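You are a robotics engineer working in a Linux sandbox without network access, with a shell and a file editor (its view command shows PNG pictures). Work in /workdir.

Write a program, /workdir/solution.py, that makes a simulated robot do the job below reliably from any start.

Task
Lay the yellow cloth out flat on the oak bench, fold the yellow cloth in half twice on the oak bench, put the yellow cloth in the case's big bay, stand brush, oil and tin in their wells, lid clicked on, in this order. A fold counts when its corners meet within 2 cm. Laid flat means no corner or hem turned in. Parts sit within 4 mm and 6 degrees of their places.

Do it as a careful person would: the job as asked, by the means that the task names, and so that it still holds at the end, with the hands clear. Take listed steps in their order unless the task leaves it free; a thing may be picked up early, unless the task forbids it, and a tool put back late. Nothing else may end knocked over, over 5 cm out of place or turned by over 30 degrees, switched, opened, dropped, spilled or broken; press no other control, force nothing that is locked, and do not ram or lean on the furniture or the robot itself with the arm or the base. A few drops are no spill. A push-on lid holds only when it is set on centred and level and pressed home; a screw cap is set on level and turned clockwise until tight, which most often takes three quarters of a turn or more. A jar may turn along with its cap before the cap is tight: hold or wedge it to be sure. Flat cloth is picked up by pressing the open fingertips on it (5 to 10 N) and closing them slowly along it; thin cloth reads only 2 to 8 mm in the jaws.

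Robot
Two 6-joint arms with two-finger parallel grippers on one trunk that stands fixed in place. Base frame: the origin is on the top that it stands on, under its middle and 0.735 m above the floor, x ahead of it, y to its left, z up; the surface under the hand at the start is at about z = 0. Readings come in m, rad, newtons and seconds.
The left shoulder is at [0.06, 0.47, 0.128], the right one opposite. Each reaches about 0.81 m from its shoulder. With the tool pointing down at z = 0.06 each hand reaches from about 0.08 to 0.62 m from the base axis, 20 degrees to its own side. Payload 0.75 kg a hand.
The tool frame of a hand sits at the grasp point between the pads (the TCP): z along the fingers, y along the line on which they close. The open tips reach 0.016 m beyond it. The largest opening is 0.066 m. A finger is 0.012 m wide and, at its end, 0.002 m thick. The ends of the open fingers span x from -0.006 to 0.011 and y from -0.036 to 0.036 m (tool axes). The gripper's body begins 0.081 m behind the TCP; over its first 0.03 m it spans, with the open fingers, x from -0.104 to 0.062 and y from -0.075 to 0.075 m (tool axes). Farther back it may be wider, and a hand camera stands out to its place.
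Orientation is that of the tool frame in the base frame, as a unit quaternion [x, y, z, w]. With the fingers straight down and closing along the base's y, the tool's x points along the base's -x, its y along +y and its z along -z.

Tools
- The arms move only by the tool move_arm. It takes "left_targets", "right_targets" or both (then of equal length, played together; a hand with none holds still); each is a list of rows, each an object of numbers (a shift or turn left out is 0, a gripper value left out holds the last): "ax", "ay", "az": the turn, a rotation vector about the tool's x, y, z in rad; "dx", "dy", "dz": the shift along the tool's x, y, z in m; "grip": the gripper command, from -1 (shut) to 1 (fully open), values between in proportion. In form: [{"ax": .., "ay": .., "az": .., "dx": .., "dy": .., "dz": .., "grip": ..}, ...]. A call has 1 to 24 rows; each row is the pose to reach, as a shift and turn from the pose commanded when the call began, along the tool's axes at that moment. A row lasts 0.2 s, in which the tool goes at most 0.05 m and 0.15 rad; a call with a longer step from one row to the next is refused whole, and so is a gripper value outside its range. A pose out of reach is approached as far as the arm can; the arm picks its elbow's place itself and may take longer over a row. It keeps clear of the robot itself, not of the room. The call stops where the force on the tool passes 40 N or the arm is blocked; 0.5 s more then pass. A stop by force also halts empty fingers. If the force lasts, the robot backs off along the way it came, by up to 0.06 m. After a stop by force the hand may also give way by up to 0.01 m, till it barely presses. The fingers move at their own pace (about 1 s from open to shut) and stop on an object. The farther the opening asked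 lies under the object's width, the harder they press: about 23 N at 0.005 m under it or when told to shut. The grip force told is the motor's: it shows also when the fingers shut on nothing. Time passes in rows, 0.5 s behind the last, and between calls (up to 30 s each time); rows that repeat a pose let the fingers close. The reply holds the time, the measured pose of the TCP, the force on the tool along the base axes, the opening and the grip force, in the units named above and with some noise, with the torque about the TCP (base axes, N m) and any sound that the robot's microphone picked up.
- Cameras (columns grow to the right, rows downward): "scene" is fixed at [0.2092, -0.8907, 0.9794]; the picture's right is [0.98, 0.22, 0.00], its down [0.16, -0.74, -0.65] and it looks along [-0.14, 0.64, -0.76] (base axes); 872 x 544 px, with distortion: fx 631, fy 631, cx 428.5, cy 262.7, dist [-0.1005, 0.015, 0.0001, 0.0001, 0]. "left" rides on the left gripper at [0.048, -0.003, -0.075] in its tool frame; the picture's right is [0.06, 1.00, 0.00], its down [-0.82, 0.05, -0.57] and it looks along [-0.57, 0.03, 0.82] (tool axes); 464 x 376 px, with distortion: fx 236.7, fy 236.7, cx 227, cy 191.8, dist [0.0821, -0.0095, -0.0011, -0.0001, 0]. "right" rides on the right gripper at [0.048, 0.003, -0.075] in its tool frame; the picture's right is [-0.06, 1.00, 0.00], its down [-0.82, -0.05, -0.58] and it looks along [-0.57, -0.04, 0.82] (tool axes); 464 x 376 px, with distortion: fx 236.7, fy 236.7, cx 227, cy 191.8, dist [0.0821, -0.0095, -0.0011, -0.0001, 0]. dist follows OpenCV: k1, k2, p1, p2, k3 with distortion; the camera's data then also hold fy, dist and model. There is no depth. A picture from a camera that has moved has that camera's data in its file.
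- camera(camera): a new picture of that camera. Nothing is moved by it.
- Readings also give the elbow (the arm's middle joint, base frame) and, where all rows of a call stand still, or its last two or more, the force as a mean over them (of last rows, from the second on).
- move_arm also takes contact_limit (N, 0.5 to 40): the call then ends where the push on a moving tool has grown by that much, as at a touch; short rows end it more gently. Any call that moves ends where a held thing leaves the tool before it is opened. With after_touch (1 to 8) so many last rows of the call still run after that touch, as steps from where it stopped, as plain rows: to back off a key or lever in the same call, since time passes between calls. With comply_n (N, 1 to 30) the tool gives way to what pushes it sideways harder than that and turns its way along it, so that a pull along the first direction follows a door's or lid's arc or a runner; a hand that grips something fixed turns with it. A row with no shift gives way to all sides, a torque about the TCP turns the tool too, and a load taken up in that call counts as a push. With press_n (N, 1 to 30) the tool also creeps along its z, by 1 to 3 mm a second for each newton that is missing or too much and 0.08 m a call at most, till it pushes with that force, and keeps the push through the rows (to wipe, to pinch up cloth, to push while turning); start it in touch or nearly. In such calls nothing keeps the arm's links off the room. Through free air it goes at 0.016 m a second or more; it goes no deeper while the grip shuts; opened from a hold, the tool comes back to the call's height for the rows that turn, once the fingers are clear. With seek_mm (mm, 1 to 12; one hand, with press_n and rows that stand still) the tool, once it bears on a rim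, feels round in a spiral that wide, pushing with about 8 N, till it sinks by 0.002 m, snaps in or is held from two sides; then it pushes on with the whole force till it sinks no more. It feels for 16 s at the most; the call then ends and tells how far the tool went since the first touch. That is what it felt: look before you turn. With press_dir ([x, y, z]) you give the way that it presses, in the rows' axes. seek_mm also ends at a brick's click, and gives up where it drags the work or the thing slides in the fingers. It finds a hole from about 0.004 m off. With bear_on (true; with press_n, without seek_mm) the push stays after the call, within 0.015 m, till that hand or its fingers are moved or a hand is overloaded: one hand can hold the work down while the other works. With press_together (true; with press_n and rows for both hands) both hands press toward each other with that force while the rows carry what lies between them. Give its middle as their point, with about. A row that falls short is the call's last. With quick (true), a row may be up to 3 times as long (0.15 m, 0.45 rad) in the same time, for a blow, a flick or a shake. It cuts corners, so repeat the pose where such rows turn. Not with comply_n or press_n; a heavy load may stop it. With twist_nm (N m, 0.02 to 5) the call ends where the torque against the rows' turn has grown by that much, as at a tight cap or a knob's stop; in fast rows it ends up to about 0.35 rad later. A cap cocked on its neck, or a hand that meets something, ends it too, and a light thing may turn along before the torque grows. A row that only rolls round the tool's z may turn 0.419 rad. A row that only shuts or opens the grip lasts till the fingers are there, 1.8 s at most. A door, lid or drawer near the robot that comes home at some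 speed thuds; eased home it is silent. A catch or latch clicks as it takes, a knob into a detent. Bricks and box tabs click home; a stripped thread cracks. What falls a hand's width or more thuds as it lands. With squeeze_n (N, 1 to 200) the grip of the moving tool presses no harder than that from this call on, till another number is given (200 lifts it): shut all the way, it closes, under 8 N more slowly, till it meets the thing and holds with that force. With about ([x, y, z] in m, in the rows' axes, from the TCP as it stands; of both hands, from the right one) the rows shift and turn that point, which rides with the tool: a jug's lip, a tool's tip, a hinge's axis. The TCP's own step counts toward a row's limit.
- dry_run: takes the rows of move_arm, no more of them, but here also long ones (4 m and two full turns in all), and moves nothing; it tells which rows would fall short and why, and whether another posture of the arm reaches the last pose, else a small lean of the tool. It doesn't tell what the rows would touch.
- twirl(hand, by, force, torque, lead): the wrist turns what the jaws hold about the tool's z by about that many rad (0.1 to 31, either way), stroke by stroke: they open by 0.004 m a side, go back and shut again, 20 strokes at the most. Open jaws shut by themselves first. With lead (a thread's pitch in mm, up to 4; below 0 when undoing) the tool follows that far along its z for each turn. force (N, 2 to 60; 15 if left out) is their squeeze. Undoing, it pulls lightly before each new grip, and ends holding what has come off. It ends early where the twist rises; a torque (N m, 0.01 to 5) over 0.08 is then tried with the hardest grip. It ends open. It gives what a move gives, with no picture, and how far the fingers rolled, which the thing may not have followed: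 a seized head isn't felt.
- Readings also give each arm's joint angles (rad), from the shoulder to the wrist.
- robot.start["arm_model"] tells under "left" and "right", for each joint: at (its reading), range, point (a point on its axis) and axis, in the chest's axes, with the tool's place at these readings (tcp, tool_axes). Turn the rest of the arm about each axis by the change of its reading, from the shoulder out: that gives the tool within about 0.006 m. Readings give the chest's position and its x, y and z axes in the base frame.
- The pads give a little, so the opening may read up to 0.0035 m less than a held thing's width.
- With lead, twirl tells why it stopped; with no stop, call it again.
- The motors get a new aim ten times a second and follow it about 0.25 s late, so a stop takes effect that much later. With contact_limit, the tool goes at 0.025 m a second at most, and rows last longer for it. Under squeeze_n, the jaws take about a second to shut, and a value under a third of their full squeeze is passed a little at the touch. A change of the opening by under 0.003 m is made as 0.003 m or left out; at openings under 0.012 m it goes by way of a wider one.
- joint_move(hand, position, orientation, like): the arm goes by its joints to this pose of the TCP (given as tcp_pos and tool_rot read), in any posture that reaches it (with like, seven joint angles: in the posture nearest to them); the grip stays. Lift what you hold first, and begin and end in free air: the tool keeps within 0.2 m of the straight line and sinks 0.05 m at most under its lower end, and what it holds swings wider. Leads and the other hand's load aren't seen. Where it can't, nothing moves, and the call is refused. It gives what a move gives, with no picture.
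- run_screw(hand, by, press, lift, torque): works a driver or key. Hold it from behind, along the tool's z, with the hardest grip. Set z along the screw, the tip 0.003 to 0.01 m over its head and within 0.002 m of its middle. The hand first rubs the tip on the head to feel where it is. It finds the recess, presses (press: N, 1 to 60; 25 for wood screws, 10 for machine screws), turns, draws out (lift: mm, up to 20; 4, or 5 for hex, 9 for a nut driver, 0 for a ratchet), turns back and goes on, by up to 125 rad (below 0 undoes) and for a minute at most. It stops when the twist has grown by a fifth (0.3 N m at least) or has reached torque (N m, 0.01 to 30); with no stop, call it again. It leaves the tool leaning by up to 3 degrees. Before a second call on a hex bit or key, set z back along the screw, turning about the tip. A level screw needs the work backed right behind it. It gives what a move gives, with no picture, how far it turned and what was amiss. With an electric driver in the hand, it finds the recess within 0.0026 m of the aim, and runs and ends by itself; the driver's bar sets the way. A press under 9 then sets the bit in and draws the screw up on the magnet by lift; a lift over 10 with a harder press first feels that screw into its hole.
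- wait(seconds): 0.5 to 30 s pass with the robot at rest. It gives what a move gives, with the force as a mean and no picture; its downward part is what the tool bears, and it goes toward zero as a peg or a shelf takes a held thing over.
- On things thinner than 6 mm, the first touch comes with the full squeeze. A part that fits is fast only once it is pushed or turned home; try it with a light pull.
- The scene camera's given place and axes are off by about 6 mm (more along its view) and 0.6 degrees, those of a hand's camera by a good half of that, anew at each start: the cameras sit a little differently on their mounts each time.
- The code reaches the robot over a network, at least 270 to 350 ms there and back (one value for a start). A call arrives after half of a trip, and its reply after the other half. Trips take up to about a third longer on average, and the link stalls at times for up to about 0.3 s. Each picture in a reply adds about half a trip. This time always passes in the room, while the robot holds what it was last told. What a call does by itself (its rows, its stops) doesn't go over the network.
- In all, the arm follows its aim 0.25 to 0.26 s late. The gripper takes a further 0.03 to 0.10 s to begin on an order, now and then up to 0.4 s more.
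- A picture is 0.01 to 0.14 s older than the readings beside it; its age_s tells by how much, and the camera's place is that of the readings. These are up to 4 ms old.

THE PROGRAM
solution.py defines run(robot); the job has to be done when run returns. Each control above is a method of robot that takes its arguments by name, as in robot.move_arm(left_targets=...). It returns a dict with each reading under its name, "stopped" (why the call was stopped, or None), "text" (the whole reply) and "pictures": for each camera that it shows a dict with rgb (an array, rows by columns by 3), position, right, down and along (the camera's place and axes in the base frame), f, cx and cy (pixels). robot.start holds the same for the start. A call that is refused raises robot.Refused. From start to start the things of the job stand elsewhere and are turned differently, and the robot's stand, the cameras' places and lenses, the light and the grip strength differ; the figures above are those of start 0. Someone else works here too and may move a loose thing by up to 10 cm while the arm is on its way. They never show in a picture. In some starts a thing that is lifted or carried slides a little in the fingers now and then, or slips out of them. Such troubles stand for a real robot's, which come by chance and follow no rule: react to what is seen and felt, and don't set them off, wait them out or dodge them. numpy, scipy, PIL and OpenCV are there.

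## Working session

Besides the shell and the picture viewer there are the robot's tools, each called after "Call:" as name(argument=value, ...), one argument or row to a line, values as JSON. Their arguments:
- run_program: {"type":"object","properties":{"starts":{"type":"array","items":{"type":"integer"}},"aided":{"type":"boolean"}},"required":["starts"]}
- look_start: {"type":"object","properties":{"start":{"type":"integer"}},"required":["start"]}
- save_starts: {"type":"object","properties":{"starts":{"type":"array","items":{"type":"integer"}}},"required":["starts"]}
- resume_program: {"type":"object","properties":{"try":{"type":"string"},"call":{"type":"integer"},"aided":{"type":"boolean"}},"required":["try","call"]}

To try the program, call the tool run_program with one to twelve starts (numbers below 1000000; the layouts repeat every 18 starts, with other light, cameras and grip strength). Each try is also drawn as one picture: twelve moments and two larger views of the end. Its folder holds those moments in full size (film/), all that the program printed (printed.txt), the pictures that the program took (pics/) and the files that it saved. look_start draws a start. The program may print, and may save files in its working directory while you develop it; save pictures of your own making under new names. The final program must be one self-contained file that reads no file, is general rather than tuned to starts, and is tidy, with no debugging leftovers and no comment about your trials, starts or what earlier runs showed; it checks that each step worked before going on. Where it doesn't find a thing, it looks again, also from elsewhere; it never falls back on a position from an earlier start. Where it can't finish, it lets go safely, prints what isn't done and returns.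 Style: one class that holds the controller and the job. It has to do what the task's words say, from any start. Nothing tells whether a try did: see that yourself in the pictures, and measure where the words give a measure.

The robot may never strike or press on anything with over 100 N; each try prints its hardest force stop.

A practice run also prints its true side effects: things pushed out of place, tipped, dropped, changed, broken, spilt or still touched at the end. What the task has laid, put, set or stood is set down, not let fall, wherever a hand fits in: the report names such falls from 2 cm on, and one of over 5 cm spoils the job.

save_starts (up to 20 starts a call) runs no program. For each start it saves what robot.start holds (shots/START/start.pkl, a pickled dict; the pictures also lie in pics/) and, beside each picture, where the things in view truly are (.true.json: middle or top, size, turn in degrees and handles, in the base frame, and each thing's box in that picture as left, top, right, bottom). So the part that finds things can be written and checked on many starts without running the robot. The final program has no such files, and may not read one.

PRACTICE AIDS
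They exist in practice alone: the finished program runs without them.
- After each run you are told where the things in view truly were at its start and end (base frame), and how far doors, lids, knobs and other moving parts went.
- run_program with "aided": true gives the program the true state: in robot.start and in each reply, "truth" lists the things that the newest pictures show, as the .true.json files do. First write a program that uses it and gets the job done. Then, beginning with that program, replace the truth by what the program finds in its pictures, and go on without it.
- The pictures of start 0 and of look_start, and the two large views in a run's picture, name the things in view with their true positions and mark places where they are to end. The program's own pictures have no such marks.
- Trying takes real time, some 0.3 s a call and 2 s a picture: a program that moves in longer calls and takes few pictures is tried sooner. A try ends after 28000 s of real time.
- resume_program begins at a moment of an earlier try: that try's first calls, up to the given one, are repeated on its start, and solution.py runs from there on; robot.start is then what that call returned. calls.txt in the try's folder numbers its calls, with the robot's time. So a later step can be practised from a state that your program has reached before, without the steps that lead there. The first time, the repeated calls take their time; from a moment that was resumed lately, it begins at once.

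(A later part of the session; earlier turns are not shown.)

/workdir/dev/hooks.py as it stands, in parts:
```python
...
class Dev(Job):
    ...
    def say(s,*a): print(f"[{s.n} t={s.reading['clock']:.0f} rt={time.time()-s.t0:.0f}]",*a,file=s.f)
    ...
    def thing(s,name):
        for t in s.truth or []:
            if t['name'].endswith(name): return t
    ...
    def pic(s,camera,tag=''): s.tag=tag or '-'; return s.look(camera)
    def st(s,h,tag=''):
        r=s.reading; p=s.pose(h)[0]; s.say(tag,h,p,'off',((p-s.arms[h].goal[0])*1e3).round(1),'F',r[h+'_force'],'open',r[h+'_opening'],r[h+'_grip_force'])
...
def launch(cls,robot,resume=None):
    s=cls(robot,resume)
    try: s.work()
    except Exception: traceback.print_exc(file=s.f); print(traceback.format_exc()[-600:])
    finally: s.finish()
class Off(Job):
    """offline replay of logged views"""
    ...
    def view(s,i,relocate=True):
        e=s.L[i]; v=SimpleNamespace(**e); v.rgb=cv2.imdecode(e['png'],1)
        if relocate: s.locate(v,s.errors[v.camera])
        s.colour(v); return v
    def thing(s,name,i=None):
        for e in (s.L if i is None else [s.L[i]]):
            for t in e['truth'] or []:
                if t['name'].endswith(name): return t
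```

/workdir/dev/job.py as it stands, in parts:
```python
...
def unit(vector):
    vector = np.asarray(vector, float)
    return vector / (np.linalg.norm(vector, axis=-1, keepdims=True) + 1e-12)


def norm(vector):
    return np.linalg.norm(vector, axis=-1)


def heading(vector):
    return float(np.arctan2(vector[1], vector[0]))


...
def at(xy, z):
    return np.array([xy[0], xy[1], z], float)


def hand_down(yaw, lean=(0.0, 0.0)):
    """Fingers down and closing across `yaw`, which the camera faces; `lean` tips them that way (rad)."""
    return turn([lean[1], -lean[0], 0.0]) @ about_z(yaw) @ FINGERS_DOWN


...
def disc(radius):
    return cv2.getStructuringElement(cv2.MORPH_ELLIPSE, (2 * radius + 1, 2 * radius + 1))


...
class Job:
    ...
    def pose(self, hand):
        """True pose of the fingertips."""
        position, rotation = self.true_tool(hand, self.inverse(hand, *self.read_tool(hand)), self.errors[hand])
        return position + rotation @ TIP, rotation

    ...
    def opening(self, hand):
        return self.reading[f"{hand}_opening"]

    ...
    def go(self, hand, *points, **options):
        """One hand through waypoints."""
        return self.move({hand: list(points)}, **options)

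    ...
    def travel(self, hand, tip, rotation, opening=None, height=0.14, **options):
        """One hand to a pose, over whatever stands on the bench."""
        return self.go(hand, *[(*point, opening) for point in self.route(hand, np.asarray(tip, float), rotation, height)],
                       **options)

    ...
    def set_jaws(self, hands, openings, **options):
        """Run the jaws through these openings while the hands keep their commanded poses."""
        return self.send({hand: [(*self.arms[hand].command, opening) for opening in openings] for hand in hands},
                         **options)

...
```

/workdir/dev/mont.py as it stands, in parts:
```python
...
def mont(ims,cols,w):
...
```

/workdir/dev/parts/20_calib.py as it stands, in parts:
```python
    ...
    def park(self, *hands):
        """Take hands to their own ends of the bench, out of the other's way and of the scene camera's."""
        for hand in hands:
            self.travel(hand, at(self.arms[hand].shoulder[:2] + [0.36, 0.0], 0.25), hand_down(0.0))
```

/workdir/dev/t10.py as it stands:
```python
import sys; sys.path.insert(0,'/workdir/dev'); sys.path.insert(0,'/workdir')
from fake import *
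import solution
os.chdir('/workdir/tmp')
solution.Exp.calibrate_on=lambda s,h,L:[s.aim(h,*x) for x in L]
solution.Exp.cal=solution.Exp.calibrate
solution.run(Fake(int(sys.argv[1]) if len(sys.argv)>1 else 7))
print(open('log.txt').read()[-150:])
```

```bash
cd /workdir; grep -v "force on the tool changed\|  pic" runs/012_start7/log.txt | cut -c1-160;  python3 dev/show.py 7 all 3 420
```

```text
[83 t=183 rt=0] CLOTH  [[397, 180, 1], [358, -96, 1], [378, -109, 7], [363, 197, 1]] 0.48 0.021
[85 t=188 rt=5] near left [0.339  0.1717 0.0066] off [ 1.  -0.3 -0.4] F [0.3, -1.4, 3.0] open 0.0 24.9
[86 t=190 rt=14] wiped left [0.3575 0.1709 0.0043] off [-0.5 -1.1 -2.7] F [-6.9, 5.1, 4.9] open 0.0 24.7
[88 t=192 rt=20] CLOTH  [[414, 174, 1], [357, -96, 1], [377, -110, 7], [384, 196, 1]] 0.48 0.022
[90 t=198 rt=29] near left [0.3093 0.0405 0.0075] off [ 1.3 -0.5 -0.5] F [0.1, -0.7, 2.9] open 0.0602 0.2
[91 t=200 rt=36] pressed left [0.3094 0.0408 0.0041] off [ 1.4 -0.2 -3.9] F [0.4, 0.2, 10.0] open 0.0605 0.7
[92 t=204 rt=52] closed left [0.309  0.0402 0.0038] off [ 1.  -0.8 -4.2] F [-0.5, -0.8, 13.5] open 0.0021 19.9
[93 t=205 rt=57] lift left [0.3082 0.0414 0.0041] off [ 0.2  0.4 -7.9] F [2.3, -5.1, -2.5] open 0.0021 19.8
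[94 t=205 rt=60] CLOTH  [[414, 154, 1], [379, -65, 1], [404, -61, 8], [383, 176, 1]] 0.4 0.045
[96 t=208 rt=78] CLOTH  [[388, 8, 58], [379, 22, 54], [345, -6, 68], [367, 46, 48]] 0.11 0.201
[96 t=208 rt=78]  left [0.3062 0.0412 0.1847] off [-1.8  0.2 -5.3] F [-6.0, 10.5, -5.3] open 0.0021 19.6
[99 t=215 rt=111] CLOTH  [[417, 3, 2], [394, -1, 8], [343, 0, 15], [377, -10, 5]] 0.21 0.055
[101 t=220 rt=124] CLOTH free [[417, 2, 2], [394, -1, 7], [343, -1, 15], [377, -10, 4]] 0.23 0.051
[104 t=224 rt=131] CLOTH  [[417, 2, 2], [394, -1, 7], [343, -1, 15], [377, -10, 4]] 0.23 0.051
[104 t=224 rt=131] CHECKPOINT fold2 104
[104 t=224 rt=131] END
```

View /workdir/tmp/a.png

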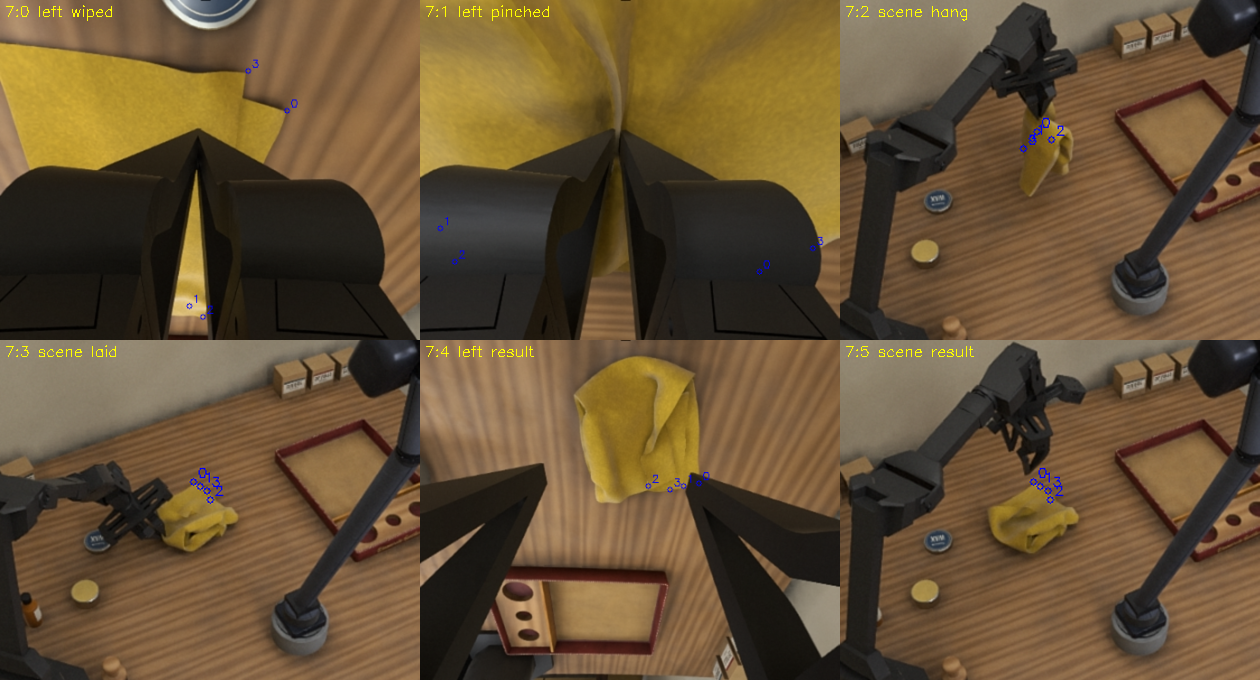

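```bash
cd /workdir
cat > dev/exp.py <<'E'
from hooks import *
class Base(Dev):
    def C(s,tag=''):
        t=s.thing('cloth'); s.say('CLOTH',tag,(np.array(t['own_corners'])*1000).round().astype(int).tolist(),t['lies_open'],t['top_z']); return np.array(t['own_corners'])[:,:2]
    def T(s): return np.array(s.thing('cloth')['own_corners'])
    def pdir(s,h):
        out=unit(s.pose(h)[0][:2]-s.arms[h].shoulder[:2]); return (s.arms[h].command[1].T@unit(at(-0.3*out,-1))).tolist()
    def pinch(s,h,xy,R,opening=0.055,press=8):
        s.travel(h,at(xy,0.025),R,opening,height=0.05)
        r=s.go(h,(at(xy,0.008),R),step=0.006)
        s.set_jaws([h],[opening]*5+list(np.linspace(opening,0,int(opening/0.007)+1))[1:]+[0],press_n=press,press_dir=s.pdir(h)); s.st(h,'closed')
        s.go(h,(at(xy,0.016),R),(at(xy,0.016),R))
        return s.opening(h)>0.0005
E
cat > solution.py <<'E'
import sys; sys.path.insert(0,'/workdir/dev')
from exp import *
class Exp(Base):
    def work(s):
        s.park('left'); h='right'; k=2
        for w,e,tilt in ((.04,-.01,.03),(.05,-.01,.03),(.036,-.012,.03),(.045,.005,0),(.04,-.01,0),(.055,-.025,.03)):
            C=s.T()[:,:2]; d=unit(unit(C[k-1]-C[k])+unit(C[(k+1)%4]-C[k])); P=C[k]+d*(e+w/2)
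            R=hand_down(heading(d)-np.pi/2,tilt*d)
            ok=s.pinch(h,P,R,w); s.go(h,(at(P,.04),R)); s.say('TEST',w,e,tilt,ok,s.opening(h),'corner-tip',((s.T()[k]-s.pose(h)[0])*1e3).round(), 'd',d); s.pic(h,f'{w} {e}')
            Q=C[k]+d*(e+w)
            s.go(h,(at(Q-0.004*d,.012),R),step=.015); s.set_jaws([h],[.03,.03]); s.go(h,(at(Q,.05),R),step=.02); s.pic(h,'released')
            C2=s.T(); s.say('   after',((C2[k]-at(C[k],0))*1e3).round(),'sides',norm(C2[k]-C2[k-1]),norm(C2[k]-C2[(k+1)%4]))
def run(robot): launch(Exp,robot,'/workdir/runs/010_start7/ck_57.pkl')
E
python3 dev/t10.py
```

```text
-0.016, 0.001], [0.203, 0.177, 0.001]], 0.37)
[119 t=100 rt=0]    after [0. 0. 1.] sides 0.19120669444347393 0.23668122020980037
[119 t=100 rt=0] END
```

Call:
resume_program(
  try="010_start7",
  call=57,
  aided=true,
)

```text
start 7: the program ran to its end; ended at 226 s after 61 calls; force stops 0; side effects: none; picture: runs/013_start7/film.png
truly, at the start (base frame, m): yellow cloth middle [0.212, 0.015, 0.014], its own corners [[0.174, 0.025, 0.001], [0.156, -0.068, 0.001], [0.34, -0.016, 0.001], [0.203, 0.177, 0.001]], 37% lying open; oak bench top [0.225, 0.035, 0.0], turned -90.0 degrees; case's big bay top [0.287, -0.29, 0.005], turned -90.0 degrees; small wax tin middle [0.245, 0.31, 0.013], turned -106.0 degrees; small oil bottle middle [0.242, 0.413, 0.04], turned 41.0 degrees; round polish brush middle [0.06, 0.328, 0.032], turned -37.0 degrees; small wax tin lid middle [0.359, 0.243, 0.006], turned 74.0 degrees; small carton of corners middle [0.59, -0.481, 0.025], turned -86.0 degrees; small carton of zip pulls middle [0.59, -0.403, 0.029], turned -90.0 degrees; small carton of sliders middle [0.59, -0.325, 0.033], turned -93.0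 degrees; care case middle [0.24, -0.29, 0.016], turned -90.0 degrees; small carton of toggles middle [0.59, 0.331, 0.025], turned -85.0 degrees
truly, at the end (base frame, m): yellow cloth middle [0.328, 0.003, 0.002], its own corners [[0.167, 0.142, 0.001], [0.193, -0.163, 0.001], [0.484, -0.113, 0.001], [0.459, 0.169, 0.001]], 96% lying open; oak bench top [0.225, 0.035, 0.0], turned -90.0 degrees; case's big bay top [0.287, -0.29, 0.005], turned -90.0 degrees; small wax tin middle [0.245, 0.31, 0.013], turned -106.0 degrees; small oil bottle middle [0.242, 0.413, 0.04], turned 41.0 degrees; round polish brush middle [0.06, 0.328, 0.032], turned -37.0 degrees; small wax tin lid middle [0.359, 0.243, 0.006], turned 74.0 degrees; small carton of sliders middle [0.59, -0.325, 0.033], turned -93.0 degrees; small carton of clasps middle [0.59, 0.409, 0.029], turned -93.0 degrees; care case middle [0.24, -0.29, 0.016], turned -90.0 degrees; small carton of key rings middle [0.59, 0.565, 0.025], turned -86.0 degrees; small carton of toggles middle [0.59, 0.331, 0.025], turned -85.0 degrees; small carton of zip pulls middle [0.59, -0.403, 0.029], turned -90.0 degrees; small carton of corners middle [0.59, -0.481, 0.025], turned -86.0 degrees
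```

```bash
cd /workdir; grep -v "force on the tool changed\|  pic" runs/013_start7/log.txt | cut -c1-160;  python3 dev/show.py 7 all 6 320
```

```text
[61 t=138 rt=22] closed right [ 0.3887 -0.0712  0.0053] off [-4.1  2.9 -2.7] F [-3.1, -1.6, 7.2] open 0.0018 32.5
[63 t=141 rt=29] TEST 0.04 -0.01 0.03 True 0.0018 corner-tip [ 1.  2. 18.] d [-0.7245  0.6893]
[68 t=145 rt=43]    after [21. -8.  1.] sides 0.31023217112349905 0.2955486423585803
[71 t=154 rt=64] closed right [ 0.408  -0.0755  0.0053] off [-1.9  3.4 -2.7] F [0.6, 2.5, 14.6] open 0.0014 33.1
[73 t=157 rt=71] TEST 0.05 -0.01 0.03 True 0.0014 corner-tip [-4. -3. -4.] d [-0.7414  0.671 ]
[78 t=162 rt=86]    after [ 7. -1.  1.] sides 0.2999616642172796 0.2903377343715419
[81 t=169 rt=104] closed right [ 0.4216 -0.0846  0.0049] off [-1.9  1.4 -3.1] F [-0.9, 1.0, 8.8] open 0.0014 33.1
[83 t=172 rt=111] TEST 0.036 -0.012 0.03 True 0.0014 corner-tip [ -8. -16.  10.] d [-0.751   0.6603]
[88 t=177 rt=128]    after [ 22. -16.   1.] sides 0.3065289545866753 0.2999616642172796
[91 t=186 rt=149] closed right [ 0.4316 -0.087   0.0053] off [ 2.4  1.  -2.7] F [7.2, 5.6, 14.3] open 0.0018 33.2
[93 t=188 rt=158] TEST 0.045 0.005 0 True 0.0018 corner-tip [-0. -1. -7.] d [-0.7545  0.6564]
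[98 t=193 rt=174]    after [10.  7.  1.] sides 0.29968149759369533 0.28057797490180875
[101 t=200 rt=195] closed right [ 0.4519 -0.0899  0.0051] off [-0.3  2.7 -2.9] F [1.4, 3.1, 9.8] open 0.0018 28.4
[103 t=203 rt=203] TEST 0.04 -0.01 0 True 0.0018 corner-tip [-8. -7. -4.] d [-0.7736  0.6337]
[108 t=208 rt=222]    after [  0. -19.   1.] sides 0.28270479302622376 0.29520501350756223
[111 t=217 rt=239] closed right [ 0.4576 -0.1158  0.0049] off [-0.5  0.6 -3.1] F [4.3, 4.4, 10.9] open 0.0018 33.3
[113 t=220 rt=249] TEST 0.055 -0.025 0.03 True 0.0018 corner-tip [ 8. 12. -5.] d [-0.7572  0.6532]
[118 t=225 rt=268]    after [24.  5.  1.] sides 0.29526428839261953 0.28310598722033414
[118 t=225 rt=268] END
```

View /workdir/tmp/a.png

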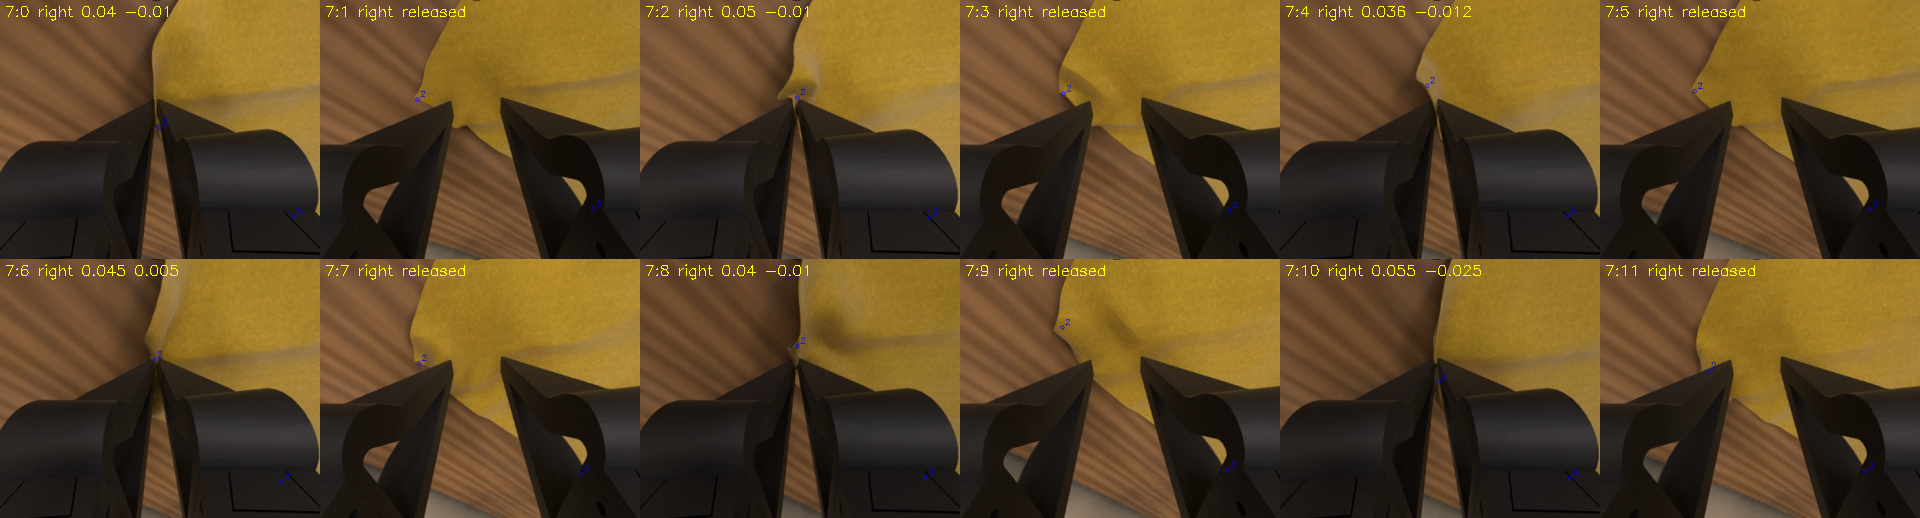

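```bash
cd /workdir
cat > dev/t11.py <<'E'
import sys; sys.path.insert(0,'/workdir/dev')
from hooks import *
from mont import mont
ims=[]
for run,i in [('007_start1',9),('007_start2',10),('007_start2',17),('009_start3',12),('010_start2',5),('012_start7',0),('009_start4',12),('011_start7',3)]:
    o=Off(run); v=o.view(i)
    y=v.yellowness-v.redness
    im=cv2.applyColorMap(np.clip((y+0.5)/2*255,0,255).astype(np.uint8),cv2.COLORMAP_JET)
    a=v.rgb[...,::-1]
    if v.camera=='scene': a=a[80:456,250:714]; im=im[80:456,250:714]
    ims+=[(a.copy(),run),(im.copy(),'')]
    m=cv2.erode((y>0.45).astype(np.uint8),disc(3))>0
    print(run,v.camera,o.wood[v.camera].round(2),'yel',np.percentile(v.yellowness[m],[1,10,50,90]).round(2),'red',np.percentile(v.redness[m],[1,10,50,90,99]).round(2),'light',np.percentile(v.light[m],[1,50,99]).round(2))
cv2.imwrite('/workdir/tmp/a.png',mont(ims,6,320))
E
python3 dev/t11.py
```

```text
007_start1 left [0.3  0.42 4.6 ] yel [0.24 0.59 0.72 0.77] red [-0.28 -0.08 -0.06 -0.04 -0.02] light [0.32 1.23 1.49]
007_start2 left [0.3  0.4  4.71] yel [0.44 0.6  0.71 0.76] red [-0.08 -0.07 -0.06 -0.03  0.  ] light [0.87 1.38 1.56]
007_start2 scene [0.42 0.46 4.64] yel [0.46 0.54 0.68 0.78] red [-0.09 -0.08 -0.05  0.04  0.12] light [0.41 1.14 1.52]
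009_start3 scene [0.28 0.39 4.81] yel [0.43 0.58 0.67 0.71] red [-0.09 -0.08 -0.07 -0.05  0.02] light [0.75 1.38 1.56]
010_start2 left [0.29 0.38 4.72] yel [0.5  0.63 0.75 0.84] red [-0.07 -0.06 -0.04  0.    0.09] light [0.97 2.47 2.95]
012_start7 left [0.27 0.37 4.69] yel [0.47 0.62 0.69 0.74] red [-0.09 -0.08 -0.07 -0.06 -0.02] light [2.92 3.91 4.41]
009_start4 scene [0.32 0.45 4.73] yel [0.42 0.53 0.69 0.75] red [-0.09 -0.08 -0.07 -0.02  0.03] light [0.5  1.27 1.43]
011_start7 right [0.32 0.4  4.49] yel [0.38 0.47 0.64 0.72] red [-0.09 -0.08 -0.07 -0.04 -0.02] light [2.46 3.73 4.64]
```

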